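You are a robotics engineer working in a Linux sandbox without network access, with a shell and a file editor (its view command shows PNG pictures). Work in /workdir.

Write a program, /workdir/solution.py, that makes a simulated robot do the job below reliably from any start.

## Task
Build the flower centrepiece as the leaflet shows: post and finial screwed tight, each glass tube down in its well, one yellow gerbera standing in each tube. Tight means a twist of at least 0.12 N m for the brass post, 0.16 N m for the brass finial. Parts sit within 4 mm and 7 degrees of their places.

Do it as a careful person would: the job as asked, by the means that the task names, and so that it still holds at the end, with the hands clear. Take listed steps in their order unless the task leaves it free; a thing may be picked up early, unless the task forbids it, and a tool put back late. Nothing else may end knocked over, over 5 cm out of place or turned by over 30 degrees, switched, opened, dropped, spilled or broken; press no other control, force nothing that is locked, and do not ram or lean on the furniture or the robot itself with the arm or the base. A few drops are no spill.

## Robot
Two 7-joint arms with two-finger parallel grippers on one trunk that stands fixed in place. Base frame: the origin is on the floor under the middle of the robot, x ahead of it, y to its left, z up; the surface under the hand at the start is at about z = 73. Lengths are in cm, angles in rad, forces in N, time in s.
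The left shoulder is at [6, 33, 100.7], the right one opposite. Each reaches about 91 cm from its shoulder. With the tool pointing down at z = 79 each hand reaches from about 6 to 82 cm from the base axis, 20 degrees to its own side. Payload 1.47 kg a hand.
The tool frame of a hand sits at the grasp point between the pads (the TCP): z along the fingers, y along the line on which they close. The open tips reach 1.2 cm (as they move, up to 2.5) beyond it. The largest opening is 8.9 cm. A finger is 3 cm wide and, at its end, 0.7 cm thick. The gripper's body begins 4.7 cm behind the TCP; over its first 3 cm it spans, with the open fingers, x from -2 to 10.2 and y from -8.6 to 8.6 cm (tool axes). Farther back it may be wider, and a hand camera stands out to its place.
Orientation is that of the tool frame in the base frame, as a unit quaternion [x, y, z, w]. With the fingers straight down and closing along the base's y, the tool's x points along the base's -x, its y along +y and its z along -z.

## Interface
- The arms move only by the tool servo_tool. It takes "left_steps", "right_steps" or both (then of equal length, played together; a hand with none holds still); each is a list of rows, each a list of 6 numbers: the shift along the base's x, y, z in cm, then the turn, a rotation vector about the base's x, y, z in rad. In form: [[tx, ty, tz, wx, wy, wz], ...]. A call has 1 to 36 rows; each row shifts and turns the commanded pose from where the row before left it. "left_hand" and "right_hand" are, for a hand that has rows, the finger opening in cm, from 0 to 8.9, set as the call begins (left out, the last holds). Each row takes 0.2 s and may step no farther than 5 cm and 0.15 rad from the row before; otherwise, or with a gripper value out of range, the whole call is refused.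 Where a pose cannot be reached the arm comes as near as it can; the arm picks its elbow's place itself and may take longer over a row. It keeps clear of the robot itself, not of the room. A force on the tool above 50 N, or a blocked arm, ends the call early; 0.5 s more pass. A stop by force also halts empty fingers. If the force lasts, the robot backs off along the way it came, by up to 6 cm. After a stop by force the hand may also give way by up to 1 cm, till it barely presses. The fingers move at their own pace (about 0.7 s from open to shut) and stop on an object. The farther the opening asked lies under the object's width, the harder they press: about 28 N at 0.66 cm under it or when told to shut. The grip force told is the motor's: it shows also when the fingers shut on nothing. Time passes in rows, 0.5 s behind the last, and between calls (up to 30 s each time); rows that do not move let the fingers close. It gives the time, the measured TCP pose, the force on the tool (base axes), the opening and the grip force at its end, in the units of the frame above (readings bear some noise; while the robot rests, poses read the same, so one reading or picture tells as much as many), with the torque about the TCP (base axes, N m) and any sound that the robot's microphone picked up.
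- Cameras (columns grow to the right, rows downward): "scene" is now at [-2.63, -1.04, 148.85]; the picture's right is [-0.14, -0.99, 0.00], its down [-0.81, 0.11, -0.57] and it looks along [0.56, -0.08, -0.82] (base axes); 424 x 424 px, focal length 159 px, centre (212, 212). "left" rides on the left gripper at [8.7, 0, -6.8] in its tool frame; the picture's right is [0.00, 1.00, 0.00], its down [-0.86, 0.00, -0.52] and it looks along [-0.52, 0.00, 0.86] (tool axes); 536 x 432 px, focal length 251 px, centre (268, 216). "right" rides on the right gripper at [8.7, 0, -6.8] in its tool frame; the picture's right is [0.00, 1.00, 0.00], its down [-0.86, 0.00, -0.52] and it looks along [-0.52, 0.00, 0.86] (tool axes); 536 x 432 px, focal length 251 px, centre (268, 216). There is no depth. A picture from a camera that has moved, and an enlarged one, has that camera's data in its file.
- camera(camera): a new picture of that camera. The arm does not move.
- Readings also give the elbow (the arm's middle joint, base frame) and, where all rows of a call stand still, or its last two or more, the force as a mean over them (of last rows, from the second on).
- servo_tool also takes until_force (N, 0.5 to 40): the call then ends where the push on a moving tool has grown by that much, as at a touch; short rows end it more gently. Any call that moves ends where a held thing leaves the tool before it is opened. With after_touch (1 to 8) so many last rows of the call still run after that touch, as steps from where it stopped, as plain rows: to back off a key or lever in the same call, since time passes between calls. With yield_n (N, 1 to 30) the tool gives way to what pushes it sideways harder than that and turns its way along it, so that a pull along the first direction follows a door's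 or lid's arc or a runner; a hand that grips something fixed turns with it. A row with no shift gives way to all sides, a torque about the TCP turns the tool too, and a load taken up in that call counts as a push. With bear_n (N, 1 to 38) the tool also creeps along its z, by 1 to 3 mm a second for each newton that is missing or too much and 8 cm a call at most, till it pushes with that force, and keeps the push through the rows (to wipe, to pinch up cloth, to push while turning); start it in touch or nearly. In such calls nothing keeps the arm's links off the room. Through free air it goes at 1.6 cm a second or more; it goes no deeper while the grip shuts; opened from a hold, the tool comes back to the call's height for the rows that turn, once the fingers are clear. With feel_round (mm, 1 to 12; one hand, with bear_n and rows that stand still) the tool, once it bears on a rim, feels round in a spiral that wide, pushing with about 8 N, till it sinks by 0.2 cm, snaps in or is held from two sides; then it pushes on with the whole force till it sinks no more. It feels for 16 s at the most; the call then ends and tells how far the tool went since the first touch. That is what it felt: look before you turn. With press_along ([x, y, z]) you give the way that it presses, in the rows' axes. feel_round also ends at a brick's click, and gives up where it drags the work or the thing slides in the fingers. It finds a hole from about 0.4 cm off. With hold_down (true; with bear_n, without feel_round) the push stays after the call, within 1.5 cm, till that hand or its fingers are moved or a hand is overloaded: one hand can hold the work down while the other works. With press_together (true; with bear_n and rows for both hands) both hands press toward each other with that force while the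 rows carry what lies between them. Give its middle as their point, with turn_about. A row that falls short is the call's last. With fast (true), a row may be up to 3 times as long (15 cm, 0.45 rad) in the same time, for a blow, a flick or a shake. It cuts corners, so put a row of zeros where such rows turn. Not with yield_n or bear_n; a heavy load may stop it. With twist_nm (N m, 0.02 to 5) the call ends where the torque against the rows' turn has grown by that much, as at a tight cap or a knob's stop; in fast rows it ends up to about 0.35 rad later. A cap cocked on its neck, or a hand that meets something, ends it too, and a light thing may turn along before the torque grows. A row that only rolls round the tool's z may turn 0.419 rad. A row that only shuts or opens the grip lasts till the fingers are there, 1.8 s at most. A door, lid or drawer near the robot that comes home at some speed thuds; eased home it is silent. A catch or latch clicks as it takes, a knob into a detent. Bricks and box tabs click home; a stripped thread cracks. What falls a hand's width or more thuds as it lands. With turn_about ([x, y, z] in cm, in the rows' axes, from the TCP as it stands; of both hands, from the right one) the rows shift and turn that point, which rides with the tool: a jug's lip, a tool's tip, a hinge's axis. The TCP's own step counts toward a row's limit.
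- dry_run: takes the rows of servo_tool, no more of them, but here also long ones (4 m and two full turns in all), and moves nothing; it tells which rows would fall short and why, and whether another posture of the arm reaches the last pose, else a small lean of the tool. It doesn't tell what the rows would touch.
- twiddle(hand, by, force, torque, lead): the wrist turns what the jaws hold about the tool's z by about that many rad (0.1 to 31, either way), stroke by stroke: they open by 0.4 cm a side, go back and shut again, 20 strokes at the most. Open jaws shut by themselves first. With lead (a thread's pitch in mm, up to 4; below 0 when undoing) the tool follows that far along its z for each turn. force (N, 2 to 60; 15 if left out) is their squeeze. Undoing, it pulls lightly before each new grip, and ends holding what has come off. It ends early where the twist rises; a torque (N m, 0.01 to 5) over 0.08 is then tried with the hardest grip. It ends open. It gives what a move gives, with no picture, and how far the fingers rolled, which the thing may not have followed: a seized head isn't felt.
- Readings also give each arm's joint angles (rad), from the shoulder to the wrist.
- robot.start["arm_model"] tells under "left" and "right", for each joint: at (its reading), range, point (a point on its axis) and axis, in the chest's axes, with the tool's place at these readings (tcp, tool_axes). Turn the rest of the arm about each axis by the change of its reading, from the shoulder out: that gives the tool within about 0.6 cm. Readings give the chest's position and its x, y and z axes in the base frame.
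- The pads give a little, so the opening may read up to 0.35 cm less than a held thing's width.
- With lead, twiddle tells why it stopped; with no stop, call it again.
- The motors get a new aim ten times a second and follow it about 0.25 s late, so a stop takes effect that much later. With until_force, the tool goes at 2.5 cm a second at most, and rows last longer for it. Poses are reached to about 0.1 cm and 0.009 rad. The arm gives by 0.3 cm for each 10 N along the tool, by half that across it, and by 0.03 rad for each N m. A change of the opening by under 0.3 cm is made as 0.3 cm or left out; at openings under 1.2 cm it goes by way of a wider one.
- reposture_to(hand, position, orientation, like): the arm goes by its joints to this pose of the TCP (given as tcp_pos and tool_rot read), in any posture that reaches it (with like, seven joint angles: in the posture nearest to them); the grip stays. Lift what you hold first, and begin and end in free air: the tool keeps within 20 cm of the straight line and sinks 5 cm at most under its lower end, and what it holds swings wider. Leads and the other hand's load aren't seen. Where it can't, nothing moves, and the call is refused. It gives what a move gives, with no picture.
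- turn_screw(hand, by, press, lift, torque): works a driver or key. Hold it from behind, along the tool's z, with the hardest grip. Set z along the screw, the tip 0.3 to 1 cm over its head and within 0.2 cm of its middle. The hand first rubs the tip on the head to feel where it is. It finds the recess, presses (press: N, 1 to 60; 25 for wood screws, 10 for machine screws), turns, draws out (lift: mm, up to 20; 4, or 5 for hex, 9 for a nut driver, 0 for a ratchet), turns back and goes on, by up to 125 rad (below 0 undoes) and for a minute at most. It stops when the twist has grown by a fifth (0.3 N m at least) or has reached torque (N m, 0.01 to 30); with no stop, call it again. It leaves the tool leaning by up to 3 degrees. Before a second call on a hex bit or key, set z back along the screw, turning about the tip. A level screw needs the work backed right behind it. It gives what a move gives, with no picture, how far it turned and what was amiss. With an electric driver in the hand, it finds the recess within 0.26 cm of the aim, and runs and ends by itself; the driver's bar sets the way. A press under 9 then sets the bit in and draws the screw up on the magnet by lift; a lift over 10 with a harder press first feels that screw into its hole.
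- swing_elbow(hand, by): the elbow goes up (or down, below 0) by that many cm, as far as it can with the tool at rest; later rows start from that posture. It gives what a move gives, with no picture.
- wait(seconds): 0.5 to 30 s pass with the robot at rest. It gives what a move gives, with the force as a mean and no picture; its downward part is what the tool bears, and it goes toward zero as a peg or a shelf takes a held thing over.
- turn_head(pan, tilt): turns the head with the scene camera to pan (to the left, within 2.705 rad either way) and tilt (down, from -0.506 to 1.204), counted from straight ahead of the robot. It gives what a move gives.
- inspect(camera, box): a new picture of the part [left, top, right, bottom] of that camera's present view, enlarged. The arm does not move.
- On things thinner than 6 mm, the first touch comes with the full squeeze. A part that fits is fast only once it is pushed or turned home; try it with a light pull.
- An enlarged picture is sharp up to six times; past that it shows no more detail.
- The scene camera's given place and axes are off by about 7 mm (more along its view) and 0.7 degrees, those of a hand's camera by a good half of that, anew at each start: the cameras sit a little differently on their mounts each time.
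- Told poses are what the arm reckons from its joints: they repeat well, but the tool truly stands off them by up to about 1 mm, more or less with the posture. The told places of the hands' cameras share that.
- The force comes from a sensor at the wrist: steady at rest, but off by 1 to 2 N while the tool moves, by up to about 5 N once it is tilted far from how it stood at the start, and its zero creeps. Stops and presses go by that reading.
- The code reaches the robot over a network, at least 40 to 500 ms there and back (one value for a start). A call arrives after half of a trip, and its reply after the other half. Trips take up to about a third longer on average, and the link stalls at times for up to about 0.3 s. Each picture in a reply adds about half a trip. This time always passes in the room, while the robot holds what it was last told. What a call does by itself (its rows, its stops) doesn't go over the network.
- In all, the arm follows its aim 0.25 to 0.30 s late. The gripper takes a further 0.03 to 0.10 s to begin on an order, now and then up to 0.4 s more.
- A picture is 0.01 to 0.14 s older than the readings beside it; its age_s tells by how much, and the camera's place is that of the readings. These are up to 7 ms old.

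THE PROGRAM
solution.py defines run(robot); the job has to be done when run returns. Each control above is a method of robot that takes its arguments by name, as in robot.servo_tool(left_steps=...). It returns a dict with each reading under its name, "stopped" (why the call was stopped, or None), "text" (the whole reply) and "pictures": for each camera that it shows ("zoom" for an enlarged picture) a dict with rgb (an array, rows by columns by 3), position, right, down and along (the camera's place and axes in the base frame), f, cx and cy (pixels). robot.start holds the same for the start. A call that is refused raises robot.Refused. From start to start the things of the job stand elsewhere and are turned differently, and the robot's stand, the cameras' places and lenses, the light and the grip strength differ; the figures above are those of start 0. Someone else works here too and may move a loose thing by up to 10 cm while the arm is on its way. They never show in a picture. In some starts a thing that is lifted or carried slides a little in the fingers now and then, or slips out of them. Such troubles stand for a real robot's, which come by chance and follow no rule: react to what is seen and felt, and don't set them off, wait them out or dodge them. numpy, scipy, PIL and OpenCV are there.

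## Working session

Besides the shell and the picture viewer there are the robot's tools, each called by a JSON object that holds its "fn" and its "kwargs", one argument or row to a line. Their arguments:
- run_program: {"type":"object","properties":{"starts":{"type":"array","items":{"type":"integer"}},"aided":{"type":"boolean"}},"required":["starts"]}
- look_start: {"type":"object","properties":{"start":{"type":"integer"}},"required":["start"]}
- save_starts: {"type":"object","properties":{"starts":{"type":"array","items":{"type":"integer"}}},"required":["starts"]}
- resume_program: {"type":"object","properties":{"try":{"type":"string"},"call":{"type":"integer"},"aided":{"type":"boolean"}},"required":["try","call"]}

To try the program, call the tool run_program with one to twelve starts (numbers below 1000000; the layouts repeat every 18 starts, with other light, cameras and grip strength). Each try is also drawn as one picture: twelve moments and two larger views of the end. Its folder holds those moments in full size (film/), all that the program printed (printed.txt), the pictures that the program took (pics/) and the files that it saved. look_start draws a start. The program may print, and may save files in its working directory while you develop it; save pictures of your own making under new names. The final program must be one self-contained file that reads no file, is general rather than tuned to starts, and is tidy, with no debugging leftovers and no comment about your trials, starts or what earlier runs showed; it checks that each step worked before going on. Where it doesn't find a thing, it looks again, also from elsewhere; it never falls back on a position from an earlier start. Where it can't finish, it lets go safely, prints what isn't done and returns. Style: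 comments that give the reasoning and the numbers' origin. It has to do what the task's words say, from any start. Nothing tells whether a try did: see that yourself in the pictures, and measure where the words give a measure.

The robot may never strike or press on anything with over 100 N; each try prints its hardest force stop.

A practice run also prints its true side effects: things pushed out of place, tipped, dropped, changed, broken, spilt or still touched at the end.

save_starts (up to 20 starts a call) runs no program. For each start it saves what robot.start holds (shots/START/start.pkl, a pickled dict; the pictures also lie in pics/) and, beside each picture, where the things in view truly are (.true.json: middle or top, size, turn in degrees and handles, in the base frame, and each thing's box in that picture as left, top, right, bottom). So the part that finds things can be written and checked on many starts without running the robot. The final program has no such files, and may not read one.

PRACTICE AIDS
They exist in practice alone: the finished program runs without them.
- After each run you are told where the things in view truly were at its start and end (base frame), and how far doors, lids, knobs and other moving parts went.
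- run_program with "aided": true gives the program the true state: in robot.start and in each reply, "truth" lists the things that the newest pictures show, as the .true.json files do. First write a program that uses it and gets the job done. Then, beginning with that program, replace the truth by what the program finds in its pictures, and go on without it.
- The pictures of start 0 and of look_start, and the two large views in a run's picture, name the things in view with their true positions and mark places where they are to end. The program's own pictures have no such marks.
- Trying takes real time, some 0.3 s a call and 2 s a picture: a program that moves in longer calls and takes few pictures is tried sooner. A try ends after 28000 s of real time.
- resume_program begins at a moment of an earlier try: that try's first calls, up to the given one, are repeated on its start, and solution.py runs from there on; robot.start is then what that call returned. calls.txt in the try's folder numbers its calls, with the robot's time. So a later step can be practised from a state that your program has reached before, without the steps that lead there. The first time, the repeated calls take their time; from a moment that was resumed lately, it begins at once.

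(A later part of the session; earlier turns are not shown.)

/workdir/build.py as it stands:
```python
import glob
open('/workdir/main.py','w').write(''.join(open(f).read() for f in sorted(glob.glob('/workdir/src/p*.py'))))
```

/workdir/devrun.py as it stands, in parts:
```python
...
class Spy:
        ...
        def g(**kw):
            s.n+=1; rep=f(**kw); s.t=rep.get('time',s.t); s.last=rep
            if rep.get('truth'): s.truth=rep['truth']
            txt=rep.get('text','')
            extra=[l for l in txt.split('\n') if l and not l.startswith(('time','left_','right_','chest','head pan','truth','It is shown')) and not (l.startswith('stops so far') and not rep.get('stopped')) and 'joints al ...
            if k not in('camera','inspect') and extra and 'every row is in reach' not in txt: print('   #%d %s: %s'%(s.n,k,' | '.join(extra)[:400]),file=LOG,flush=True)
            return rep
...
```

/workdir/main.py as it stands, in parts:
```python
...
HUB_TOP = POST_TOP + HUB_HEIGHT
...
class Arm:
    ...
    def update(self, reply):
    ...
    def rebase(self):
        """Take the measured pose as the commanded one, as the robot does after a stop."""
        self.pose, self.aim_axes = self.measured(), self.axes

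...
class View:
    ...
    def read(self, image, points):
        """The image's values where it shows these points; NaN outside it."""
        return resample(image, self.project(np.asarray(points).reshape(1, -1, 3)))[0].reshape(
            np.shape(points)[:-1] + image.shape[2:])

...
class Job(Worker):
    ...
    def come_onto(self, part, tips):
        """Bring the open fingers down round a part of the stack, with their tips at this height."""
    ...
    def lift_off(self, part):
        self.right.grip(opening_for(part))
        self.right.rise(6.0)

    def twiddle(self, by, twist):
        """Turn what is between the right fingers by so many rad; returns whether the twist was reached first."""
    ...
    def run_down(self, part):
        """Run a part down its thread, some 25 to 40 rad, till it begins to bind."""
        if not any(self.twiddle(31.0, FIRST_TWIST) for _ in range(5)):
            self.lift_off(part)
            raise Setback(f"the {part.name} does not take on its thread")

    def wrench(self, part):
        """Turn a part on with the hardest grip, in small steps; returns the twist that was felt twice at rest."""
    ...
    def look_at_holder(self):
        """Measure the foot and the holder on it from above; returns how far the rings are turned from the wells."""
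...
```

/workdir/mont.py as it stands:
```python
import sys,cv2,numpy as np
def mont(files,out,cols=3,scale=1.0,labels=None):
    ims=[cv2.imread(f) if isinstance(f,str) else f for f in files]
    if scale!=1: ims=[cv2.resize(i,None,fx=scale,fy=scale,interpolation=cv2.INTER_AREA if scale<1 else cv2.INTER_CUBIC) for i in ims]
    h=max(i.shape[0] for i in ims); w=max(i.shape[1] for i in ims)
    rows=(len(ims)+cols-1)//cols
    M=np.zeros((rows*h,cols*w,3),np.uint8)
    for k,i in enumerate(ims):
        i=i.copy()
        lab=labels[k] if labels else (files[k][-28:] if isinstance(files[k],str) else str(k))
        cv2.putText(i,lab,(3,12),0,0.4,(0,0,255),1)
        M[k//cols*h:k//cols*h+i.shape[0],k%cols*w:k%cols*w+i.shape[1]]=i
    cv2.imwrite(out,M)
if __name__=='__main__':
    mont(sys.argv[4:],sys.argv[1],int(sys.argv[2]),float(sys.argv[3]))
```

```bash
cd /workdir; sed -n 440,660p runs/060_start87/calls.txt | awk '{printf "%s:%s:%s ", $1,int($2),substr($4,1,4)}'; echo; ls runs/060_start87/pics | grep png | tr '\n' ' ' | cut -c1-1900; echo; grep -E "twiddle|wrench|foot " runs/061_start87/log.txt | grep -v "^   " | cut -c1-220 | head -24; cat twx.py
```

```text
440:683:serv 441:684:serv 442:685:serv 443:687:serv 444:688:wait 445:689:serv 446:691:serv 447:692:serv 448:693:serv 449:694:wait 450:695:insp 451:696:serv 452:698:serv 453:700:serv 454:701:serv 455:702:serv 456:703:serv 457:763:twid 458:824:twid 459:870:twid 460:871:serv 461:872:serv 462:874:serv 463:875:wait 464:875:insp 465:878:serv 466:879:wait 467:879:insp 468:880:serv 469:883:serv 470:884:serv 471:885:serv 472:886:serv 473:898:twid 474:899:serv 475:900:serv 476:901:serv 477:902:wait 478:902:insp 479:903:serv 480:906:serv 481:907:serv 482:918:twid 483:919:wait 484:920:serv 485:921:serv 486:922:wait 487:923:serv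 488:924:wait 489:925:serv 490:926:wait 491:927:serv 492:928:wait 493:929:serv 494:930:wait 495:931:serv 496:932:wait 497:932:serv 498:933:wait 499:934:serv 500:935:wait 501:936:serv 502:937:wait 503:938:serv 504:939:wait 505:940:serv 506:941:wait 507:942:serv 508:943:wait 509:944:serv 510:945:wait 511:946:serv 512:947:wait 513:947:serv 514:949:wait 515:949:serv 516:950:wait 517:951:serv 518:952:wait 519:953:serv 520:954:wait 521:955:serv 522:956:wait 523:957:serv 524:958:wait 525:959:serv 526:960:wait 527:961:serv 528:962:wait 529:963:serv 530:964:wait 531:965:serv 532:966:wait 533:966:serv 534:967:wait 535:968:serv 536:969:wait 537:970:serv 538:971:wait 539:972:serv 540:973:wait 541:974:serv 542:975:wait 543:976:serv 544:977:wait 545:978:serv 546:979:serv 547:983:serv 548:984:wait 549:985:insp 550:987:serv 551:988:wait 552:988:insp 553:989:serv 554:992:serv 555:993:serv 556:994:serv 557:996:serv 558:997:serv 559:998:serv 560:999:serv 561:1000:serv 562:1001:serv 563:1002:serv 564:1004:wait 565:1004:insp 566:1006:serv 567:1007:wait 568:1007:insp 569:1008:serv 570:1011:serv 571:1012:serv 572:1013:serv 573:1015:serv 574:1016:serv 575:1027:twid 576:1028:wait 577:1029:serv 578:1030:serv 579:1031:wait 580:1032:serv 581:1033:wait 582:1034:serv 583:1035:wait 584:1035:serv 585:1036:wait 586:1037:serv 587:1038:wait 588:1039:serv 589:1040:wait 590:1041:serv 591:1042:wait 592:1043:serv 593:1044:wait 594:1045:serv 595:1046:wait 596:1047:serv 597:1048:wait 598:1049:serv 599:1050:wait 600:1051:serv 601:1052:wait 602:1052:serv 603:1053:wait 604:1054:serv 605:1055:wait 606:1056:serv 607:1057:wait 608:1058:serv 609:1059:wait 610:1060:serv 611:1061:wait 612:1062:serv 613:1063:wait 614:1064:serv 615:1065:wait 616:1066:serv 617:1067:wait 618:1068:serv 619:1069:serv 620:1072:serv 621:1073:wait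 622:1073:insp 623:1075:serv 624:1076:serv 625:1077:wait 626:1077:insp 627:1078:serv 628:1079:serv 629:1080:serv 630:1082:serv 631:1083:serv 632:1085:serv 633:1086:wait 634:1086:insp 635:1088:serv 636:1089:serv 637:1094:serv 638:1095:wait 639:1097:serv 640:1098:serv 641:1099:wait 642:1099:insp 643:1101:serv 644:1102:wait 645:1102:insp 646:1104:serv 647:1105:serv 648:1106:wait 649:1106:insp 650:1107:serv 651:1109:serv 652:1110:serv 653:1111:serv 654:1112:serv 655:1114:serv 656:1116:serv 657:1117:wait 658:1117:insp 659:1119:serv 660:1120:serv 
000_left.png 000_right.png 000_scene.png 011_right.png 015_right.png 018_right.png 022_right.png 025_right.png 029_right.png 032_right.png 036_right.png 039_right.png 046_left.png 049_left.png 053_left.png 056_left.png 060_left.png 063_left.png 067_left.png 070_left.png 074_left.png 080_zoom.png 084_zoom.png 088_zoom.png 092_zoom.png 096_zoom.png 1000_zoom.png 1002_zoom.png 1006_zoom.png 1011_zoom.png 1026_zoom.png 102_zoom.png 1038_zoom.png 1040_zoom.png 1055_zoom.png 1057_zoom.png 105_zoom.png 1072_zoom.png 1074_zoom.png 1090_zoom.png 1092_zoom.png 1097_zoom.png 1099_zoom.png 1103_zoom.png 1108_zoom.png 111_zoom.png 1120_zoom.png 1133_zoom.png 1135_zoom.png 1151_zoom.png 1153_zoom.png 115_zoom.png 1168_zoom.png 1170_zoom.png 1185_zoom.png 1187_zoom.png 1192_zoom.png 1195_zoom.png 121_zoom.png 124_zoom.png 127_zoom.png 131_zoom.png 134_zoom.png 139_zoom.png 145_zoom.png 166_zoom.png 171_zoom.png 183_zoom.png 198_zoom.png 280_zoom.png 285_zoom.png 294_zoom.png 306_zoom.png 309_zoom.png 321_zoom.png 324_zoom.png 336_zoom.png 339_zoom.png 353_zoom.png 359_zoom.png 364_zoom.png 369_zoom.png 377_right.png 380_right.png 384_right.png 387_right.png 390_right.png 393_right.png 396_right.png 399_right.png 402_right.png 407_left.png 410_left.png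 414_left.png 417_left.png 420_left.png 423_left.png 426_left.png 429_left.png 432_left.png 438_zoom.png 441_zoom.png 444_zoom.png 447_zoom.png 450_zoom.png 454_zoom.png 459_zoom.png 464_zoom.png 470_zoom.png 481_zoom.png 493_zoom.png 511_zoom.png 514_zoom.png 525_zoom.png 598_zoom.png 601_zoom.png 614_zoom.png 617_zoom.png 672_zoom.png 676_zoom.png 685_zoom.png 693_zoom.png 696_zoom.png 700_zoom.png 709_zoom.png 718_zoom.png 721_zoom.png 726_zoom.png 734_zoom.png 744_zoom.png 747_zoom.png 751_zoom.png 760_zoom.png 768_zoom.png 771_zoom.png 775_zoom.png 786_zoom.png 794_zoom.png 797_zoom.png 800_zoom.png 804_zoom.png 819_zoom.png 829_zo

#112 t163 v32 STEP post on the foot 
#154 t235 v37 foot [ 42.96 -21.23  73.  ] 1.5 None [0.93 0.71 0.27 0.9  0.92 0.92] TRUE [43.1, -21.2, 74.5] yaw 1.0 tilt 0 z [73.0, 76.1]
#166 t249 v38 foot [ 42.92 -21.25  73.  ] 1.5 None [1.   0.69 0.38 0.93 0.93 0.92] TRUE [43.1, -21.2, 74.5] yaw 1.0 tilt 0 z [73.0, 76.1]
#173 t319 v38 twiddle 31.0 0.05 None 17.977 [  42.94  -21.24   79.96 -129.94    0.56    0.12] 
#174 t362 v38 twiddle 31.0 0.05 the twist at the wrist rose to the torque asked for 6.737 [ 42.97 -21.23  79.85  77.18  -0.59   0.18] 
#230 t415 v38 wrench [0.13 0.13 0.17 0.17 0.2  0.19 0.22 0.2  0.09 0.07 0.22 0.24 0.24 0.17 0.2  0.15 0.15 0.15 0.25 0.28 0.24 0.21 0.19 0.13 0.15 0.2  0.28] [ 0.3 -0.6  0.1] 
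#253 t443 v41 foot [ 42.92 -21.25  73.  ] 1.1 None [0.83 0.48 0.58 0.32 0.44 0.77] TRUE [43.0, -21.2, 74.5] yaw 1.0 tilt 0 z [73.0, 76.1]
#263 t456 v42 foot [ 42.9  -21.32  73.  ] 1.7 3.8899938896677484 [0.94 0.56 0.44 0.19 0.33 0.46 0.88 0.92 0.88 0.81 0.9 ] TRUE [43.0, -21.2, 74.5] yaw 1.0 tilt 0 z [73.0, 76.1]
#266 t460 v43 foot [ 42.93 -21.33  73.  ] 1.3 4.195991851364342 [0.89 0.52 0.29 0.67 0.6  0.73 0.9  0.88 0.78 0.79 0.81] TRUE [43.0, -21.2, 74.5] yaw 1.0 tilt 0 z [73.0, 76.1]
#278 t475 v44 foot [ 42.88 -21.29  73.  ] 1.6 0.2677731185965513 [0.9  0.58 0.44 0.21 0.35 0.5  0.83 0.88 0.85 0.85 0.83] TRUE [43.0, -21.2, 74.5] yaw 1.0 tilt 0 z [73.0, 76.1]
#306 t508 v49 foot [ 42.92 -21.27  73.  ] 1.0 0.6118736371995039 [0.83 0.6  0.46 0.7  0.62 0.58 0.77 0.88 0.21 0.12 0.69] TRUE [43.0, -21.2, 74.5] yaw 1.0 tilt 0 z [73.0, 76.1]
#316 t520 v50 foot [ 42.93 -21.27  73.  ] 0.9 0.8352977127230978 [0.86 0.6  0.48 0.77 0.52 0.62 0.83 0.9  0.62 0.62 0.77] TRUE [43.0, -21.2, 74.5] yaw 1.0 tilt 0 z [73.0, 76.1]
#320 t589 v50 twiddle 31.0 0.05 None 18.151 [  43.03  -21.19   85.04 -140.85    0.75   -0.63] 
#321 t651 v50 twiddle 31.0 0.05 None 15.708 [  43.    -21.19   84.79 -141.32   -0.18   -0.18] 
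#322 t685 v50 twiddle 31.0 0.05 the twist at the wrist rose to the torque asked for 3.595 [ 43.02 -21.17  84.77  53.49  -0.2    0.62] 
#327 t691 v51 foot [ 42.88 -21.3   73.  ] 1.6 0.22521971990565337 [0.9  0.58 0.42 0.17 0.54 0.56 0.83 0.88 0.85 0.81 0.85] TRUE [43.0, -21.2, 74.5] yaw 1.0 tilt 0 z [73.0, 76.1]
#330 t694 v52 foot [ 42.92 -21.27  73.  ] 0.8 0.9251555039341897 [0.8  0.69 0.4  0.75 0.79 0.54 0.79 0.9  0.76 0.8  0.81] TRUE [43.0, -21.2, 74.5] yaw 1.0 tilt 0 z [73.0, 76.1]
#334 t711 v52 twiddle 31.0 0.05 the twist at the wrist rose to the torque asked for 0.0 [ 42.91 -21.19  85.26  -0.69   0.23   0.12] 
#364 t739 v52 wrench [0.05 0.06 0.06 0.08 0.04 0.09 0.13 0.13 0.14 0.18 0.21 0.21 0.34 0.32] [ 0.9  2.7 -0.2] 
#369 t745 v53 foot [ 42.86 -21.3   73.  ] 1.5 0.05977841258461858 [0.88 0.54 0.44 0.25 0.42 0.56 0.85 0.88 0.88 0.83 0.81] TRUE [43.0, -21.2, 74.5] yaw 1.0 tilt 0 z [73.0, 76.1]
#384 t762 v56 foot [ 42.94 -21.27  73.  ] 1.1 0.1268381847692764 [0.68 0.58 0.33 0.38 0.46 0.69 0.77 0.85 0.08 0.08 0.79] TRUE [43.0, -21.2, 74.5] yaw 1.0 tilt 0 z [73.0, 76.1]
#412 t797 v60 foot [ 42.93 -21.26  73.  ] 1.1 -0.032056572664207306 [0.8  0.54 0.65 0.33 0.39 0.81 0.6  0.69 0.23 0.   0.69] TRUE [43.0, -21.2, 74.5] yaw 1.0 tilt 0 z [73.0, 76.1]
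#439 t832 v64 foot [ 42.95 -21.3   73.  ] 0.4 1.0194677300519435 [0.86 0.35 0.12 0.6  0.54 0.48 0.74 0.79 0.69 0.88 0.88] TRUE [43.0, -21.2, 74.5] yaw 1.0 tilt 0 z [73.0, 76.1]
#465 t868 v68 foot [ 42.98 -21.33  73.  ] 0.2 1.1256563672292228 [0.63 0.38 0.4  0.46 0.46 0.48 0.64 0.52 0.54 0.71 0.92] TRUE [43.0, -21.2, 74.5] yaw 1.0 tilt 0 z [73.0, 76.1]
def hook(job,spy,note):
    b=job.build
    def build():
        job.ease_holder_back(); b()
    job.build=build
```

```bash
cd /workdir; sed -n 1,110p src/p2*.py; sed -n 40,60p off.py; cat src/p4*.py
```

```text
# --- Pictures -----------------------------------------------------------------

QUIET = 12.0  # added to all colours, this keeps the grain of dark parts small in their ratios


class View:
    """A picture with the place of the camera that took it."""

    def __init__(self, picture, arm):
        self.arm, self.gap = arm, arm.gap
        self.rgb = picture["rgb"]
        self.told_place = picture["position"] - arm.offset
        self.told_axes = unit(np.array([picture["right"], picture["down"], picture["along"]]))
        self.focal = picture["f"]
        self.centre = np.array([picture["cx"], picture["cy"]]) - 0.5

    def camera(self, mount=None):
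        """The camera's true place and axes (as rows)."""
        mount = self.arm.mount if mount is None else mount
        return (self.told_place + mount[:3] @ self.told_axes,
                Rotation.from_rotvec(mount[3:]).as_matrix() @ self.told_axes)

    def project(self, points, mount=None):
        place, axes = self.camera(mount)
        local = (points - place) @ axes.T
        return local[..., :2] / np.maximum(local[..., 2:], 0.5) * self.focal + self.centre

    def scale(self, point):
        """Pixels per cm at this point."""
        place, axes = self.camera()
        return self.focal / max((point - place) @ axes[2], 0.5)

    def smooth(self, blur=0.8):
        """The picture with the foot's marble as neutral, and NaN on the hand's own fingers."""
        image = cv2.GaussianBlur(self.rgb.astype(np.float32), (0, 0), blur) / self.arm.white
        hidden = np.zeros(image.shape[:2], np.uint8)
        to_base = CAMERA_AXES.T @ self.told_axes
        for box in hand_boxes(self.gap)[:-4]:
            corners = np.array(list(itertools.product(*(box.reshape(3, 2) + [-0.25, 0.25]))))
            pixels = self.project((corners - CAMERA_AT) @ to_base + self.told_place)
            cv2.fillConvexPoly(hidden, cv2.convexHull(pixels.round().astype(np.int32)), 1)
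        image[hidden > 0] = np.nan
        return image + QUIET

    def tones(self):
        """Redness, yellowness and brightness, as logarithms: shade then changes only the last."""
        red, green, blue = np.moveaxis(np.log(self.smooth()), -1, 0)
        return np.dstack([red - green, green - blue, (red + green + blue) / 3])

    def read(self, image, points):
        """The image's values where it shows these points; NaN outside it."""
        return resample(image, self.project(np.asarray(points).reshape(1, -1, 3)))[0].reshape(
            np.shape(points)[:-1] + image.shape[2:])

    def lay(self, image, plan, z):
        """The image as it falls on a plan at height z; NaN outside it."""
        place, axes = self.camera()
        lens = np.array([[self.focal, 0, self.centre[0]], [0, self.focal, self.centre[1]], [0, 0, 1]])
        grid = np.array([[0, plan.cell, 0], [plan.cell, 0, 0], plan.point((0, 0), z) - place]).T
        return cv2.warpPerspective(image, lens @ axes @ grid, plan.x.shape[::-1], borderValue=(np.nan,) * 4,
                                   flags=cv2.INTER_LINEAR | cv2.WARP_INVERSE_MAP)

    def steepness(self, x, y, z):
        """The cosine of the angle between the vertical and the ray to a point."""
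        place = self.camera()[0]
        return (place[2] - z) / np.sqrt((place[0] - x) ** 2 + (place[1] - y) ** 2 + (place[2] - z) ** 2)

    def shows(self, point):
        """Whether a point is in the picture and not behind the fingers."""
        return bool(np.isfinite(self.read(self.smooth(), point)).all())


def median_at(images, views, points):
    """The median of what the views' images hold where they show these points."""
    return np.nanmedian(np.concatenate([view.read(image, points) for image, view in zip(images, views)]), axis=0)


def resample(image, pixels):
    return cv2.remap(image, pixels.astype(np.float32), None, cv2.INTER_LINEAR, borderValue=(np.nan,) * 4)


# Redness and yellowness with the marble as neutral: brass (0.2, 1.0), petals (0.3, 1.5),
# wood (0.2, 0.3) to (0.35, 0.55), stems (-0.25, 0.4).
def is_gold(tones):
    return (tones[..., 1] - tones[..., 0] > 0.45) & (tones[..., 0] > -0.03)


def is_green(tones):
    return (tones[..., 0] < -0.12) & (tones[..., 1] > 0.14)


class Plan:
    """A grid over a level rectangle, on which pictures are laid to compare them."""

    def __init__(self, low, high, cell):
        self.cell = cell
        self.x, self.y = np.meshgrid(np.arange(low[0], high[0], cell), np.arange(low[1], high[1], cell), indexing="ij")

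    def index(self, points):
        """The cells under these points, as an index into a map."""
        cells = np.round((np.asarray(points)[..., :2] - [self.x[0, 0], self.y[0, 0]]) / self.cell).astype(int)
        return tuple(np.moveaxis(np.clip(cells, 0, np.array(self.x.shape) - 1), -1, 0))

    def offsets(self, radius):
        """The x and y of a square kernel's cells."""
        span = np.arange(-int(radius / self.cell) - 1, int(radius / self.cell) + 2) * self.cell
        return np.meshgrid(span, span, indexing="ij")

    files=[f for f in sorted(glob.glob(d+'pics/*.png'),key=lambda f:int(os.path.basename(f).split('_')[0])) if not os.path.basename(f).startswith('000')]
    if files[-1].endswith('scene.png'): files=files[:-2]
    for m,f in zip(D['views'],files[-len(D['views']):]):
        v=mkview(m,A); v.file=f; V.append(v)
    def get(i):
        v=V[i]
        if not hasattr(v,'rgb'): v.rgb=cv2.imread(v.file)[:,:,::-1].copy()
        return v
    return get,D
def surveys(run):
    """The view index ranges of the surveys of a run: 18 unzoomed pictures in a row."""
    get,D=runviews(run); f=[v['focal'] for v in D['views']]; f0=min(f[:9]); out=[]; i=0
    while i<len(f):
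        j=i
        while j<len(f) and f[j]<1.12*f0 and abs(D['views'][j]['pose'][4]-31.1)<0.5 and abs(D['views'][j]['pose'][3]%360)<1 and D['views'][j]['pose'][2]>99 and (j-i)<18: j+=1
        if j-i>=14: out.append((i,j)); i=j
        else: i+=1
    return get,D,out


# --- The parts ----------------------------------------------------------------

class Turned:
    """A part that is round about an axis, which runs from its base to its top."""

    slope = 0.0  # of its axis, when it lies on the table
    stereo = [1.0, 1.0, 0.5, 0.2, 0.1]  # its freedom when pictures from several places are to tell height and tilt too

    def __init__(self, base, axis=UP):
        self.base, self.axis = np.array(base, float), unit(np.array(axis, float))

    @classmethod
    def resting(cls, spot, axis):
        """The part with its middle over a spot and its lowest point at that spot's height."""
        thing = cls(spot - axis * cls.length / 2, axis)
        return cls(thing.base + (spot[2] - thing.lowest()) * UP, axis)

    @classmethod
    def lying(cls, spot, way):
        """The part on its side over a spot, with its top end toward a heading."""
        return cls.resting(spot, unit(heading(way) + cls.slope * UP))

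    def at(self, height):
        return self.base + height * self.axis

    def lowest(self):
        return min(body[:, 2].min() for body in self.bodies())

    def end_for_end(self):
        return type(self)(self.at(self.length), -self.axis)

    @property
    def middle(self):
        return self.at(self.length / 2)

    @property
    def upright(self):
        return self.axis[2] > 0.97

    @property
    def on_its_head(self):
        return self.axis[2] < -0.9

    @property
    def propped(self):
        """Whether it rests on something else than the bare table, so that its height and tilt are not known."""
        return self.lowest() > TABLE + 0.3 or 0.04 < abs(self.axis[2]) < 0.998

    def sight(self):
        """The middle and the radius of what a close look should show."""
        return self.middle, self.length / 2 + 1.5

    def bodies(self):
        return [turned(self.base, self.axis, outline) for outline in self.outlines]

    def shape(self):
        return [(body, YELLOWER) for body in self.bodies()]

    def surface(self):
        """Points all over the part, for keeping clear of it."""
        rings = []
        for outline in self.outlines:
            radii, heights = np.array(outline).T
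            for height in np.linspace(heights[0], heights[-1], int(np.ptp(heights) / 0.8) + 2):
                radius = np.interp(height, heights, radii)
                rings.append(circle(self.at(height), radius, self.axis, int(radius * 8) + 2))
        return np.concatenate(rings)

    def freedom(self):
        """How far a fit may shift the part in x, y and z, swing it and tilt it (rad).

        One picture tells little of the distance, so the height and the tilt are held.
        """
        return [1.0, 1.0, 0.005, 0.001 if self.upright else 0.3, 0.001]

    def varied(self, change):
        side = unit(np.cross(UP if abs(self.axis[2]) < 0.9 else heading(0.0), self.axis))
        axis = unit(self.axis + change[3] * side + change[4] * np.cross(self.axis, side))
        return type(self)(self.middle + change[:3] - axis * self.length / 2, axis)


class Post(Turned):
    name, length, radius = "post", POST_LENGTH, POST_R
    outlines = (((POST_R, 0.0), (POST_R, POST_BODY)), ((STUD_R, POST_BODY), (STUD_R, POST_LENGTH)))


class Finial(Turned):
    name, length, radius = "finial", FINIAL_HEIGHT, FINIAL_R
    outlines = (FINIAL_OUTLINE,)

    def freedom(self):
        """A fallen finial may lean on something."""
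        return super().freedom() if self.upright else [1.0, 1.0, 0.05, 0.3, 0.1]


class Tube(Turned):
    name, length, radius = "tube", TUBE_LENGTH, TUBE_R
    outlines = (((TUBE_R, 0.0), (TUBE_R, TUBE_LENGTH)),)

    def shape(self):
        """From above a standing tube is a dark ring; a lying one shows faint sides."""
        if not self.upright:
            return [(self.bodies()[0], None)]
        return [(circle(self.at(TUBE_LENGTH), TUBE_R), DARKER), (circle(self.at(TUBE_LENGTH), TUBE_BORE_R), -DARKER)]

    def sight(self):
        return (self.at(TUBE_LENGTH), 3.0) if self.upright else super().sight()

    def freedom(self):
        """The sharp rim does tell its height: the tube may stand on the table, in the stand or in a well."""
        return [1.0, 1.0, 0.4, 0.001, 0.001] if self.upright else super().freedom()


class Flower(Turned):
    name, length, radius = "flower", FLOWER_LENGTH, STEM_R
    upright, propped = False, True  # it can neither stand by itself nor lie flat
    slope = (HEAD_R - STEM_R) / HEAD_AT
    outlines = (((STEM_R, 0.0), (STEM_R, STEM_LENGTH)),
                ((STEM_R, STEM_LENGTH), (1.2, HEAD_AT - 0.1), (HEAD_R, HEAD_AT), (HEAD_R, FLOWER_LENGTH)))

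    @property
    def lean(self):
        return np.degrees(np.arccos(self.axis[2]))

    def stem(self):
        return np.linspace(self.base, self.at(STEM_LENGTH), 50)

    def gaps_to(self, other):
        """For each point of the stem: how far off in the plan the other stem is, and which point of it is nearest."""
        return KDTree(other.stem()[:, :2]).query(self.stem()[:, :2])

    def lies_under(self, other):
        gaps, nearest = self.gaps_to(other)
        closest = gaps.argmin()
        return gaps[closest] < 2 * STEM_R and other.stem()[nearest[closest], 2] > self.stem()[closest, 2]

    def shape(self, length=STEM_LENGTH):
        """The stem, and its end once more: that short edge alone tells the place along it."""
        return [(turned(self.base, self.axis, ((STEM_R, 0.0), (STEM_R, end))), GREENER) for end in (length, 1.0)]


class Holder:
    """The holder; its first ring lies at the given angle, before the tilt to its axis."""

    name, radius, upright = "holder", HUB_R, True
    stereo = [1.0, 1.0, 0.5, 8.0, 0.1, 0.1]

    def __init__(self, base, angle, axis=UP):
        self.base = self.middle = np.array(base, float)
        self.angle, self.axis = float(angle), unit(axis)
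        self.propped = self.base[2] > TABLE + 0.3

    def at(self, height):
        return self.base + height * self.axis

    def rings(self, height):
        return self.at(height) + five_places(np.zeros(3), self.angle) @ tilting(self.axis).T

    def lowest(self):
        return self.rings(0.0)[:, 2].min()

    def sight(self):
        return self.base, WELL_CIRCLE + RING_OUT + 1.0

    def shape(self):
        outline = ((RING_OUT, 0.0), (RING_OUT, RING_HEIGHT))
        return [(turned(ring, self.axis, outline), DARKER) for ring in self.rings(0.0)]

    def surface(self):
        rings = self.rings(RING_HEIGHT)
        return np.concatenate([circle(ring, RING_OUT, self.axis, 16) for ring in rings]
                              + [np.linspace(self.at(RING_HEIGHT), ring, 8) for ring in rings]
                              + [circle(self.at(HUB_HEIGHT), HUB_R, self.axis, 12)])

    def freedom(self):
        return [1.0, 1.0, 0.03, 8.0, 0.001, 0.001]

    def varied(self, change):
        return Holder(self.base + change[:3], self.angle + change[3], self.axis + [*change[4:], 0.0])


class Foot:
    """The foot, its first well at the given angle.  Once the holder is on, twist is how far it is turned from that."""

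    name = "foot"

    def __init__(self, base, angle, twist=None):
        self.base, self.angle, self.twist = np.array(base, float), float(angle), twist

    def wells(self, z):
        return five_places(at_height(self.base, z), self.angle)

    def lowest(self):
        return TABLE

    def seated(self, kind):
        """The post or the finial as it stands on its stud before it is screwed down."""
        return kind(at_height(self.base, FOOT_STUD_TOP - POST_SLIDE if kind is Post else STUD_TOP - FINIAL_SLIDE))

    def holder(self):
        return Holder(at_height(self.base, POST_TOP), self.angle + self.twist)

    def tube(self, index):
        """A tube as it stands in a well, led by its ring."""
        well = self.wells(WELL_BOTTOM)[index]
        return Tube(well, self.holder().rings(RING_HEIGHT / 2)[index] - well)

    def flower(self, index):
        """A flower as it stands in a tube, leaning outward and so away from the others."""
        tube, outward = self.tube(index), heading(self.angle + 72.0 * index)
        return Flower(tube.at(TUBE_FLOOR), tube.axis + np.radians(FLOWER_LEAN) * outward)

    def shape(self):
        """The top's rim, the five wells under their chamfers, and the rings over them."""
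        return ([(circle(at_height(self.base, FOOT_TOP), FOOT_R, count=120), WARMER)]
                + [(circle(well, WELL_R), None) for well in self.wells(FOOT_TOP - 0.15)]
                + ([] if self.twist is None else self.holder().shape()))

    def freedom(self):
        return [1.0, 1.0, 0.03, 8.0, 4.0]

    def varied(self, change):
        twist = None if self.twist is None else self.twist + change[4]
        return Foot(self.base + change[:3], self.angle + change[3], twist)

    def surface(self):
        top = at_height(self.base, FOOT_TOP)
        return np.concatenate([circle(top, radius, count=int(radius * 8)) for radius in np.arange(1.5, FOOT_R + 0.1)]
                              + [[at_height(top, FOOT_STUD_TOP)]])


def refine(thing, views, reaches=(0.6, 0.3, 0.15), stereo=False):
    """The thing as these pictures show it, and the share of each of its outlines that they bear out."""
    spread = thing.stereo if stereo else thing.freedom()
    change, shares = fit(views, lambda trial: thing.varied(trial).shape(), np.zeros(len(spread)), spread, reaches)
    return thing.varied(change), shares.mean(0)


def best_views(views, point, count=4):
    """Those of the pictures that show a point most nearly from above."""
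    ranked = sorted(views, key=lambda view: -view.steepness(*point))
    return list(itertools.islice((view for view in ranked if view.shows(point)), count))
```

```bash
cd /workdir; grep STEP runs/061_start87/log.txt | head -7;  grep -E "STEP|PRINT" runs/061_start88/log.txt | head -20 | cut -c1-100; cat > adopt.py <<'E'
"""Resume an unaided try with the calibration and scene of another try of the same start."""
import main
from main import *
def adopt(job,spy):
    st=spy.r.start
    print(st['text'][:1800])
    for a in(job.left,job.right): a.update(st); a.rebase(); a.load=None
    if st.get('truth'): spy.truth=st['truth']
E
cat > solution.py <<'E'
import sys; sys.path.insert(0,'/workdir')
import devrun, adopt, main, re
from main import *
def hook(job,spy,note):
    adopt.adopt(job,spy)
    def build():
        self=job
        def tru():
            T=spy.truth; g=lambda k:[t['yaw'] for t in T if k in t['name']]
            print('   truth foot',g('foot'),'holder',g('holder'),'post',g('post'),'finial',g('finial'),file=devrun.LOG)
        self.lift_off(Finial)
        self.look_at_holder(); tru()
        self.come_onto(Finial, HUB_TOP + 0.9)
        fast = self.twiddle(-1.5, 0.08); print(spy.last['text'],file=devrun.LOG)
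        self.lift_off(Finial)
        self.look_at_holder(); tru()
        self.come_onto(Finial, HUB_TOP + 0.8)
        self.run_down(Finial)
        self.wrench(Finial)
        self.look_at_holder(); tru()
    job.build=build
def run(robot):
    n=int(re.findall(r'#(\d+) t\d+ v\d+ STEP finial tight',open('/workdir/runs/061_start87/log.txt').read())[0])
    devrun.run(robot, hook, resume=('061_start87',n))
E
```

```text
#112 t163 v32 STEP post on the foot 
#162 t246 v37 STEP post tight 
#232 t417 v38 STEP holder on the post 
#278 t475 v44 STEP finial on the post 
#313 t518 v49 STEP finial tight 
#369 t745 v53 STEP tube 1 
#394 t777 v57 STEP tube 2 
#112 t196 v32 STEP post on the foot 
#162 t284 v37 STEP post tight 
#238 t471 v38 STEP holder on the post 
#302 t562 v46 STEP finial on the post 
#337 t612 v51 STEP finial tight 
#426 t902 v55 STEP tube 1 
#438 t918 v57 PRINT Setback: the tube slipped out of the fingers. 
#538 t1087 v86 STEP tube 1 
#565 t1131 v90 STEP tube 2 
#591 t1171 v94 STEP tube 3 
#613 t1206 v98 STEP tube 4 
#641 t1250 v102 STEP tube 5 
#703 t1356 v109 PRINT Setback: the tube slipped out of the fingers. 
#771 t1466 v129 STEP tube 5 
#799 t1507 v133 STEP flower 1 
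#843 t1579 v140 STEP flower 2 
#883 t1644 v147 STEP flower 3 
#927 t1718 v154 STEP flower 4 
#970 t1791 v161 STEP flower 5 
#1013 t1863 v168 STEP last look 
```

{"fn": "resume_program", "kwargs": {
  "try": "060_start87",
  "call": 459,
  "aided": true
}}

```text
start 87: the program ran to its end; ended at 991 s after 96 calls; force stops 0; side effects: none; picture: runs/062_start87/film.png
truly, at the start (base frame, cm): marble foot middle [43.1, -21.2, 74.5], turned 1.0 degrees; five-ring tube holder middle [53.0, -60.4, 73.8], turned 175.0 degrees; glass flower tube middle [59.0, -23.1, 78.0], turned -60.0 degrees; glass flower tube middle [32.3, -54.1, 78.0], turned -66.0 degrees; glass flower tube middle [67.2, -30.0, 78.0], turned -135.0 degrees; glass flower tube middle [61.7, -10.6, 78.0], turned 92.0 degrees; glass flower tube middle [68.6, -42.3, 78.0], turned 114.0 degrees; yellow silk gerbera middle [36.7, -1.0, 75.9], turned -57.0 degrees; yellow silk gerbera middle [40.2, 6.3, 75.9], turned 123.0 degrees; yellow silk gerbera middle [47.2, 2.3, 75.9], turned -57.0 degrees; yellow silk gerbera middle [50.7, 9.6, 75.9], turned 123.0 degrees; yellow silk gerbera middle [57.7, 5.5, 75.9], turned -57.0 degrees; brass post middle [56.8, -44.5, 74.1], turned 180.0 degrees; brass finial middle [40.0, -59.2, 74.4], turned -82.0 degrees; wooden flower rest middle [46.3, 5.1, 74.6], turned -73.0 degrees; wooden tube stand middle [49.0, -37.8, 73.8], turned -90.0 degrees
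truly, at the end (base frame, cm): marble foot middle [43.1, -21.2, 74.5], turned 1.0 degrees; five-ring tube holder middle [42.7, -20.9, 81.1], turned 141.0 degrees; glass flower tube middle [59.0, -23.1, 78.0], turned -60.0 degrees; glass flower tube middle [32.3, -54.1, 78.0], turned -66.0 degrees; glass flower tube middle [67.2, -30.0, 78.0], turned -135.0 degrees; glass flower tube middle [61.7, -10.6, 78.0], turned 92.0 degrees; glass flower tube middle [68.6, -42.3, 78.0], turned 114.0 degrees; yellow silk gerbera middle [36.7, -1.0, 75.9], turned -57.0 degrees; yellow silk gerbera middle [40.2, 6.3, 75.9], turned 123.0 degrees; yellow silk gerbera middle [47.2, 2.3, 75.9], turned -57.0 degrees; yellow silk gerbera middle [50.7, 9.6, 75.9], turned 123.0 degrees; yellow silk gerbera middle [57.7, 5.5, 75.9], turned -57.0 degrees; brass post middle [43.1, -21.2, 78.9], turned -80.0 degrees; brass finial middle [43.1, -21.2, 83.3], turned -159.0 degrees; wooden tube stand middle [49.0, -37.8, 73.8], turned -90.0 degrees; brake button middle [36.5, 46.0, 74.2], turned -90.0 degrees
time: 870.5
left_tcp_pos: [39.99, 39.57, 108.01]
left_tool_rot: [1.0, -0.001, -0.002, 0.001]
left_force: [0.4, -0.1, -0.1]
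left_mean force: [0.27, -0.09, -0.03]
left_torque: [0.03, 0.05, 0.0]
left_finger_gap: 8.88
left_finger_force: 0.0
left_joint angles: [-0.141, -0.443, -0.04, 2.143, -0.016, 1.447, -0.176]
left_elbow: [-1.81, 32.09, 129.41]
right_tcp_pos: [43.03, -21.18, 85.0]
right_tool_rot: [0.999, 0.035, 0.004, -0.004]
right_force: [0.1, -0.2, 0.2]
right_mean force: [0.05, -0.33, 0.18]
right_torque: [0.05, 0.01, 0.0]
right_finger_gap: 4.4
right_finger_force: 0.1
right_joint angles: [0.162, -0.087, 0.147, 2.512, 0.026, 0.709, 0.218]
right_elbow: [8.4, -31.79, 130.29]
chest position: [0.01, 0.0, 100.69]
chest axes: [[1.0, 0.0, 0.0], [0.0, 1.0, 0.0], [0.0, 0.0, 1.0]]
head pan, tilt: [-0.332, 0.942]
fingers rolled: 7.662
strokes: 5
stopped: the twist at the wrist rose to the torque asked for
calls 407 pictures 5 time 990 cpu 5
```

```bash
cd /workdir; cut -c1-260 runs/062_start87/log.txt | grep -v -E "^left_|^chest|^head|TOUCH|changed by as much"; grep -h "wrench" runs/05[34]*/log.txt | cut -c1-200 | sed 's/ \+/ /g' | tail -50
```

```text
#318 t876 v1 foot [ 42.9  -21.25  73.  ] 1.6 -3.503156976212183 [0.9  0.52 0.42 0.21 0.62 0.6  0.83 0.88 0.92 0.88 0.88] TRUE [43.1, -21.2, 74.5] yaw 1.0 tilt 0 z [73.0, 76.1]
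   truth foot [1.0] holder [142.0] post [-80.0] finial [-130.0]
#321 t879 v2 foot [ 42.99 -21.24  73.  ] 0.9 -2.7857063407989533 [0.8  0.54 0.4  0.81 0.67 0.56 0.83 0.94 0.75 0.85 0.88] TRUE [43.1, -21.2, 74.5] yaw 1.0 tilt 0 z [73.0, 76.1]
   #325 twiddle: fingers rolled: 0.0 | strokes: 2 | stopped: the twist at the wrist rose to the torque asked for
#325 t896 v2 twiddle -1.5 0.08 the twist at the wrist rose to the torque asked for 0.0 [ 43.01 -21.17  85.34   1.26   0.11  -0.  ] 
time: 896.0
right_tcp_pos: [43.01, -21.17, 85.34]
right_tool_rot: [1.0, 0.011, 0.001, 0.0]
right_force: [-0.2, 0.0, 0.3]
right_mean force: [-0.09, -0.09, 0.29]
right_torque: [0.01, -0.04, -0.01]
right_finger_gap: 4.45
right_finger_force: 0.0
right_joint angles: [0.124, -0.091, 0.187, 2.501, 0.024, 0.728, 0.269]
right_elbow: [8.29, -31.7, 130.29]
fingers rolled: 0.0
strokes: 2
stopped: the twist at the wrist rose to the torque asked for
#330 t901 v3 foot [ 42.91 -21.26  73.  ] 1.6 -3.474211199759587 [0.9  0.5  0.4  0.27 0.58 0.56 0.88 0.88 0.9  0.85 0.88] TRUE [43.1, -21.2, 74.5] yaw 1.0 tilt 0 z [73.0, 76.1]
   truth foot [1.0] holder [142.0] post [-80.0] finial [-128.0]
#333 t905 v4 foot [ 42.97 -21.22  73.  ] 0.9 -2.8401065530846994 [0.87 0.5  0.46 0.81 0.67 0.56 0.77 0.94 0.71 0.86 0.81] TRUE [43.1, -21.2, 74.5] yaw 1.0 tilt 0 z [73.0, 76.1]
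   #340 twiddle: fingers rolled: 0.017 | strokes: 2 | stopped: the twist at the wrist rose to the torque asked for
#340 t924 v4 twiddle 31.0 0.05 the twist at the wrist rose to the torque asked for 0.017 [ 42.93 -21.19  85.23  -0.57  -0.12   0.11] 
#402 t983 v4 wrench [0.08 0.08 0.09 0.14 0.15 0.2  0.22 0.23 0.21 0.21 0.18 0.18 0.14 0.12 0.13 0.21 0.29 0.34 0.29 0.27 0.22 0.22 0.18 0.18 0.12 0.07 0.13 0.22 0.3  0.28] [1.7 1.9 0. ] 
#407 t990 v5 foot [ 42.93 -21.31  73.  ] 1.4 -3.895489104689548 [0.88 0.48 0.5  0.23 0.44 0.52 0.85 0.9  0.92 0.88 0.88] TRUE [43.1, -21.2, 74.5] yaw 1.0 tilt 0 z [73.0, 76.1]
   truth foot [1.0] holder [141.0] post [-80.0] finial [-159.0]
END fin r0.0 z83.3 y-160 t0; pos r0.0 z78.9 y-81 t0; hol r0.5 z81.1 y-4 t0; tub r16.0 z78.0 y-61 t0; tub r34.6 z78.0 y-67 t0; tub r25.7 z78.0 y-136 t0; tub r21.4 z78.0 y91 t0; tub r33.1 z78.0 y113 t0; foo r0.0 z74.5 y0 t0; ger r21.2 z75.9 y-58 t90; ger r27.7 z
#234 t421 v39 wrench [0.12 0.09 0.16 0.18 0.03 0.15 0.17 0.18 0.2 0.22 0.24 0.24 0.23 0.19 0.17 0.09 0.18 0.22 0.23 0.24 0.2 0.16 0.15 0.13 0.18 0.26 0.23 0.2 0.19 0.15] [-3. -3.3 2.7] 
#386 t767 v51 wrench [0.02 0.05 0.05 0.06 0.06 0.08 0.09 0.12 0.16 0.1 0.12 0.1 0.08 0.13 0.17 0.18 0.23 0.27 0.27 0.24 0.22 0.21 0.19 0.16 0.12 0.11 0.11 0.2 0.27 0.29] [-3.9 -1.6 0.9] 
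#234 t482 v38 wrench [0.1 0.1 0.15 0.15 0.13 0.11 0.15 0.16 0.17 0.18 0.2 0.23 0.26 0.17 0.15 0.14 0.15 0.2 0.24 0.2 0.19 0.15 0.14 0.09 0.14 0.18 0.25 0.18 0.14 0.11] [-0.5 -0.3 0.2] 
#393 t867 v50 wrench [0.04 0.05 0.06 0.05 0.08 0.1 0.09 0.15 0.16 0.16 0.15 0.14 0.12 0.09 0.03 0.11 0.2 0.23 0.23 0.3 0.2 0.19 0.2 0.17 0.15 0.13 0.1 0.06 0.17 0.22] [-3. -1.5 0.9] 
#230 t428 v38 wrench [0.03 0.11 0.1 0.15 0.1 0.11 0.15 0.14 0.2 0.16 0.16 0.2 0.2 0.18 0.13 0.1 0.05 0.13 0.2 0.26 0.16 0.13 0.13 0.07 0.12 0.15 0.24 0.26 0.2 0.12] [-0.3 -1.8 0.6] 
#397 t798 v52 wrench [0.06 0.07 0.07 0.08 0.1 0.11 0.08 0.08 0.11 0.13 0.15 0.19 0.21 0.25 0.28 0.3 0.24 0.25 0.21 0.2 0.18 0.16 0.11 0.06 0.18 0.27 0.27 0.23 0.23 0.2 ] [ 0. -0.7 0.7] 
#236 t426 v38 wrench [0.07 0.12 0.16 0.13 0.18 0.2 0.17 0.27 0.22 0.24 0.17 0.17 0.15 0.16 0.17 0.11 0.26 0.24 0.15 0.17 0.12 0.17 0.27 0.22 0.24 0.18 0.2 0.13 0.09 0.2 ] [ 0.1 0.9 -0.5] 
#454 t903 v63 wrench [0.06 0.06 0.07 0.09 0.08 0.05 0.1 0.11 0.13 0.15 0.18 0.23 0.23 0.33 0.32] [ 1.6 2.8 -0.5] 
#233 t430 v38 wrench [0.17 0.16 0.18 0.19 0.21 0.2 0.22 0.21 0.16 0.13 0.09 0.13 0.18 0.23 0.22 0.17 0.19 0.12 0.08 0.21 0.21 0.17 0.21 0.13 0.16 0.08 0.11 0.23 0.21 0.24] [ 0.2 0.8 -0.6] 
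#390 t792 v50 wrench [0.04 0.06 0.06 0.07 0.08 0.09 0.13 0.13 0.17 0.2 0.22 0.26 0.22 0.21 0.19 0.21 0.17 0.15 0.12 0.08 0.15 0.19 0.28 0.21 0.22 0.21 0.16 0.24 0.13 0.12] [ 0.3 -0.1 -0.7] 
#237 t404 v38 wrench [0.13 0.15 0.15 0.19 0.16 0.18 0.19 0.24 0.19 0.16 0.13 0.16 0.1 0.2 0.21 0.24 0.18 0.18 0.11 0.08 0.14 0.21 0.22 0.2 0.16 0.17 0.11 0.1 0.19 0.23] [ 0.5 1. -0.6] 
#389 t744 v50 wrench [0.06 0.06 0.07 0.08 0.08 0.12 0.15 0.14 0.12 0.13 0.1 0.1 0.15 0.19 0.21 0.25 0.29 0.21 0.23 0.17 0.19 0.17 0.15 0.13 0.07 0.18 0.24 0.28 0.22 0.22] [ 0.6 0.2 -0.8] 
#233 t409 v38 wrench [0.14 0.13 0.16 0.19 0.18 0.2 0.26 0.26 0.25 0.13 0.2 0.14 0.26 0.24 0.31 0.2 0.26 0.19 0.1 0.17 0.21 0.26 0.27 0.22 0.19 0.14 0.15 0.23 0.28] [ 0.3 -0.2 0.1] 
#394 t775 v52 wrench [0.05 0.06 0.07 0.08 0.1 0.12 0.15 0.18 0.22 0.24 0.28 0.31 0.28 0.29 0.25 0.24 0.23 0.18 0.18 0.17 0.14 0.25 0.28 0.35] [ 0.2 0.1 -0.7] 
#235 t495 v44 wrench [0.17 0.21 0.19 0.28 0.18 0.13 0.15 0.24 0.3 ] [-1. -2.5 0.7] 
#362 t844 v56 wrench [0.05 0.05 0.07 0.09 0.09 0.13 0.15 0.15 0.16 0.23 0.24 0.29 0.31 0.36] [-2.6 0.8 0.4] 
#259 t480 v41 wrench [0.1 0.15 0.16 0.19 0.15 0.18 0.26 0.26 0.18 0.17 0.12 0.06 0.16 0.25 0.22 0.16 0.22 0.13 0.13 0.08 0.17 0.2 0.21 0.21 0.15 0.08 0.1 0.12 0.2 0.27] [0.6 0.3 0.3] 
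#437 t861 v57 wrench [0.06 0.06 0.08 0.1 0.09 0.09 0.03 0.1 0.11 0.22 0.17 0.19 0.22 0.25 0.36 0.23 0.22 0.2 0.16 0.17 0.13 0.1 0.07 0.16 0.26 0.28 0.24 0.21 0.21 0.2 ] [-2. 0.6 0.8] 
#213 t407 v38 wrench [0.1 0.16 0.14 0.19 0.16 0.2 0.25 0.2 0.17 0.11 0.26 0.26 0.27 0.27 0.2 0.18 0.14 0.16 0.28 0.27 0.26 0.28] [-0.8 1. 0.2] 
#375 t780 v52 wrench [0.05 0.05 0.05 0.08 0.07 0.09 0.1 0.14 0.15 0.18 0.21 0.23 0.28 0.3 0.33 0.27 0.25 0.26 0.25 0.19 0.19 0.14 0.11 0.21 0.29 0.34] [1.6 1.1 0.1] 
#263 t497 v41 wrench [0.13 0.15 0.16 0.21 0.19 0.19 0.22 0.28 0.25 0.18 0.19 0.11 0.15 0.26 0.27 0.24 0.24 0.18 0.12 0.11 0.2 0.26 0.23 0.24 0.19 0.16 0.09 0.17 0.24 0.21] [ 0.5 2.2 -0.5] 
#457 t923 v58 wrench [0.07 0.08 0.1 0.11 0.21 0.18 0.27 0.27 0.27 0.26 0.24 0.21 0.21 0.18 0.17 0.13 0.05 0.17 0.24 0.37 0.26 0.24 0.23 0.2 0.17 0.19 0.14 0.08 0.19 0.25] [2.5 0.9 0.3] 
#236 t459 v43 wrench [0.13 0.11 0.14 0.2 0.18 0.19 0.23 0.2 0.16 0.22 0.29 0.29] [-0.1 0.2 0.3] 
#370 t800 v56 wrench [0.06 0.06 0.06 0.08 0.09 0.1 0.11 0.13 0.14 0.18 0.22 0.24 0.29 0.32 0.34] [0.1 0.5 0. ] 
#210 t411 v38 wrench [0.13 0.12 0.14 0.16 0.13 0.2 0.17 0.18 0.15 0.18 0.23 0.32 0.26 0.21 0.23 0.16 0.11 0.17 0.22 0.29] [ 0.8 -0.2 -0.3] 
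#347 t752 v50 wrench [0.05 0.05 0.07 0.07 0.09 0.09 0.13 0.19 0.2 0.18 0.17 0.16 0.11 0.12 0.1 0.15 0.24 0.25 0.31 0.31] [0. 0.1 0.1] 
#199 t372 v39 wrench [0.11 0.14 0.15 0.15 0.22 0.24 0.23 0.17 0.18 0.2 0.32 0.34] [-1. 3.8 0.1] 
#331 t696 v51 wrench [0.04 0.06 0.06 0.07 0.07 0.08 0.12 0.14 0.17 0.21 0.21 0.19 0.18 0.16 0.14 0.15 0.22 0.27 0.33 0.34] [ 1.5 3.2 -0.2] 
#234 t451 v38 wrench [0.09 0.11 0.12 0.16 0.17 0.17 0.16 0.17 0.18 0.15 0.14 0.08 0.05 0.06 0.16 0.17 0.16 0.13 0.12 0.07 0.04 0.12 0.17 0.18 0.15 0.14 0.07 0.09 0.05 0.14] [-0.3 -1.1 0.3] 
#491 t996 v77 wrench [ 0.07 0.08 0.08 0.08 0.11 0.12 0.18 0.24 0.21 0.18 0.18 0.17 0.14 0.13 0.12 0.1 -0.01 0.11 0.18 0.25 0.16 0.19 0.16 0.14 0.12 0.12 0.08 0.04 0.15 0.1
#237 t522 v38 wrench [0.12 0.11 0.16 0.16 0.2 0.19 0.21 0.22 0.18 0.2 0.16 0.14 0.09 0.18 0.25 0.21 0.21 0.2 0.18 0.1 0.13 0.23 0.24 0.19 0.16 0.18 0.16 0.09 0.16 0.23] [2.1 2.6 0.7] 
#407 t968 v52 wrench [0.05 0.05 0.05 0.07 0.06 0.1 0.08 0.07 0.06 0.1 0.13 0.14 0.17 0.24 0.2 0.25 0.29 0.22 0.18 0.19 0.16 0.15 0.14 0.08 0.08 0.17 0.22 0.29 0.19 0.2 ] [ 0.6 -1.3 1. ] 
#233 t434 v38 wrench [0.1 0.11 0.1 0.14 0.16 0.17 0.21 0.15 0.12 0.12 0.2 0.24 0.25 0.2 0.2 0.17 0.08 0.14 0.26 0.21 0.21 0.18 0.21 0.15 0.14 0.22 0.27 0.23 0.23 0.16] [-2.3 1.3 1.2] 
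#388 t799 v52 wrench [0.05 0.06 0.06 0.09 0.09 0.1 0.12 0.14 0.2 0.22 0.22 0.22 0.19 0.22 0.17 0.14 0.07 0.18 0.25 0.31 0.32] [-0.9 0.3 1. ] 
#231 t443 v38 wrench [0.09 0.12 0.12 0.17 0.18 0.23 0.24 0.22 0.23 0.17 0.15 0.1 0.15 0.22 0.2 0.23 0.19 0.15 0.13 0.09 0.24 0.25 0.24 0.15 0.18 0.11 0.09 0.2 0.25 0.21] [-0.3 -1.7 0.2] 
#383 t814 v50 wrench [0.02 0.05 0.05 0.07 0.06 0.08 0.11 0.1 0.12 0.09 0.07 0.13 0.13 0.19 0.24 0.22 0.24 0.27 0.2 0.2 0.19 0.2 0.14 0.13 0.04 0.14 0.2 0.28 0.25 0.23] [ 0.3 1.7 -0.4] 
#366 t681 v67 wrench [0.08 0.14 0.18 0.16 0.17 0.2 0.23 0.16 0.16 0.11 0.12 0.11 0.15 0.21 0.18 0.17 0.16 0.15 0.05 0.17 0.22 0.26 0.2 0.18 0.15 0.15 0.12 0.2 0.23 0.22] [1.2 1.4 0.4] 
#973 t1909 v178 wrench [0.05 0.04 0.07 0.07 0.08 0.09 0.14 0.17 0.15 0.21 0.22 0.28 0.23 0.21 0.23 0.19 0.19 0.16 0.14 0.09 0.15 0.22 0.27 0.23 0.23 0.21 0.19 0.18 0.16 0.14] [ 3. -0.8 0.5] 
#268 t592 v47 wrench [0.13 0.14 0.17 0.14 0.2 0.15 0.19 0.23 0.33 0.25 0.3 ] [-0.4 0.8 -0.5] 
#433 t1019 v65 wrench [0.06 0.07 0.07 0.08 0.1 0.11 0.1 0.13 0.16 0.17 0.22 0.27 0.34 0.31] [-0.3 0.5 -1.1] 
#326 t568 v67 wrench [0.1 0.12 0.16 0.17 0.11 0.14 0.2 0.19 0.22 0.3 0.33] [-0.4 -0.4 0.7] 
#466 t919 v81 wrench [0.04 0.05 0.07 0.05 0.07 0.09 0.12 0.14 0.15 0.18 0.2 0.27 0.29 0.34 0.33] [-0.3 0.2 0.6] 
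#270 t477 v43 wrench [0.08 0.12 0.1 0.16 0.15 0.16 0.15 0.18 0.23 0.26 0.22 0.21 0.11 0.13 0.19 0.26 0.24 0.22 0.23 0.18 0.12 0.16 0.19 0.24 0.26 0.22 0.2 0.18 0.16 0.19] [ 1.3 -2.3 -0.2] 
#431 t827 v57 wrench [0.05 0.06 0.06 0.08 0.09 0.09 0.11 0.15 0.15 0.2 0.24 0.24 0.29 0.33 0.28 0.27 0.28 0.22 0.21 0.21 0.16 0.14 0.17 0.23 0.3 0.35] [-2.6 0.3 0.5] 
#218 t434 v38 wrench [0.12 0.16 0.18 0.18 0.18 0.18 0.24 0.28 0.26 0.18 0.16 0.16 0.19 0.21 0.25 0.26 0.21 0.16 0.18 0.14 0.19 0.26 0.33] [-0.5 0.9 -0.1] 
#378 t806 v50 wrench [0.05 0.06 0.05 0.07 0.08 0.09 0.11 0.14 0.17 0.21 0.22 0.18 0.17 0.15 0.13 0.06 0.12 0.21 0.24 0.31 0.29 0.27 0.24 0.21 0.25 0.19 0.14 0.13 0.09 0.19] [0.3 2.8 0. ] 
```

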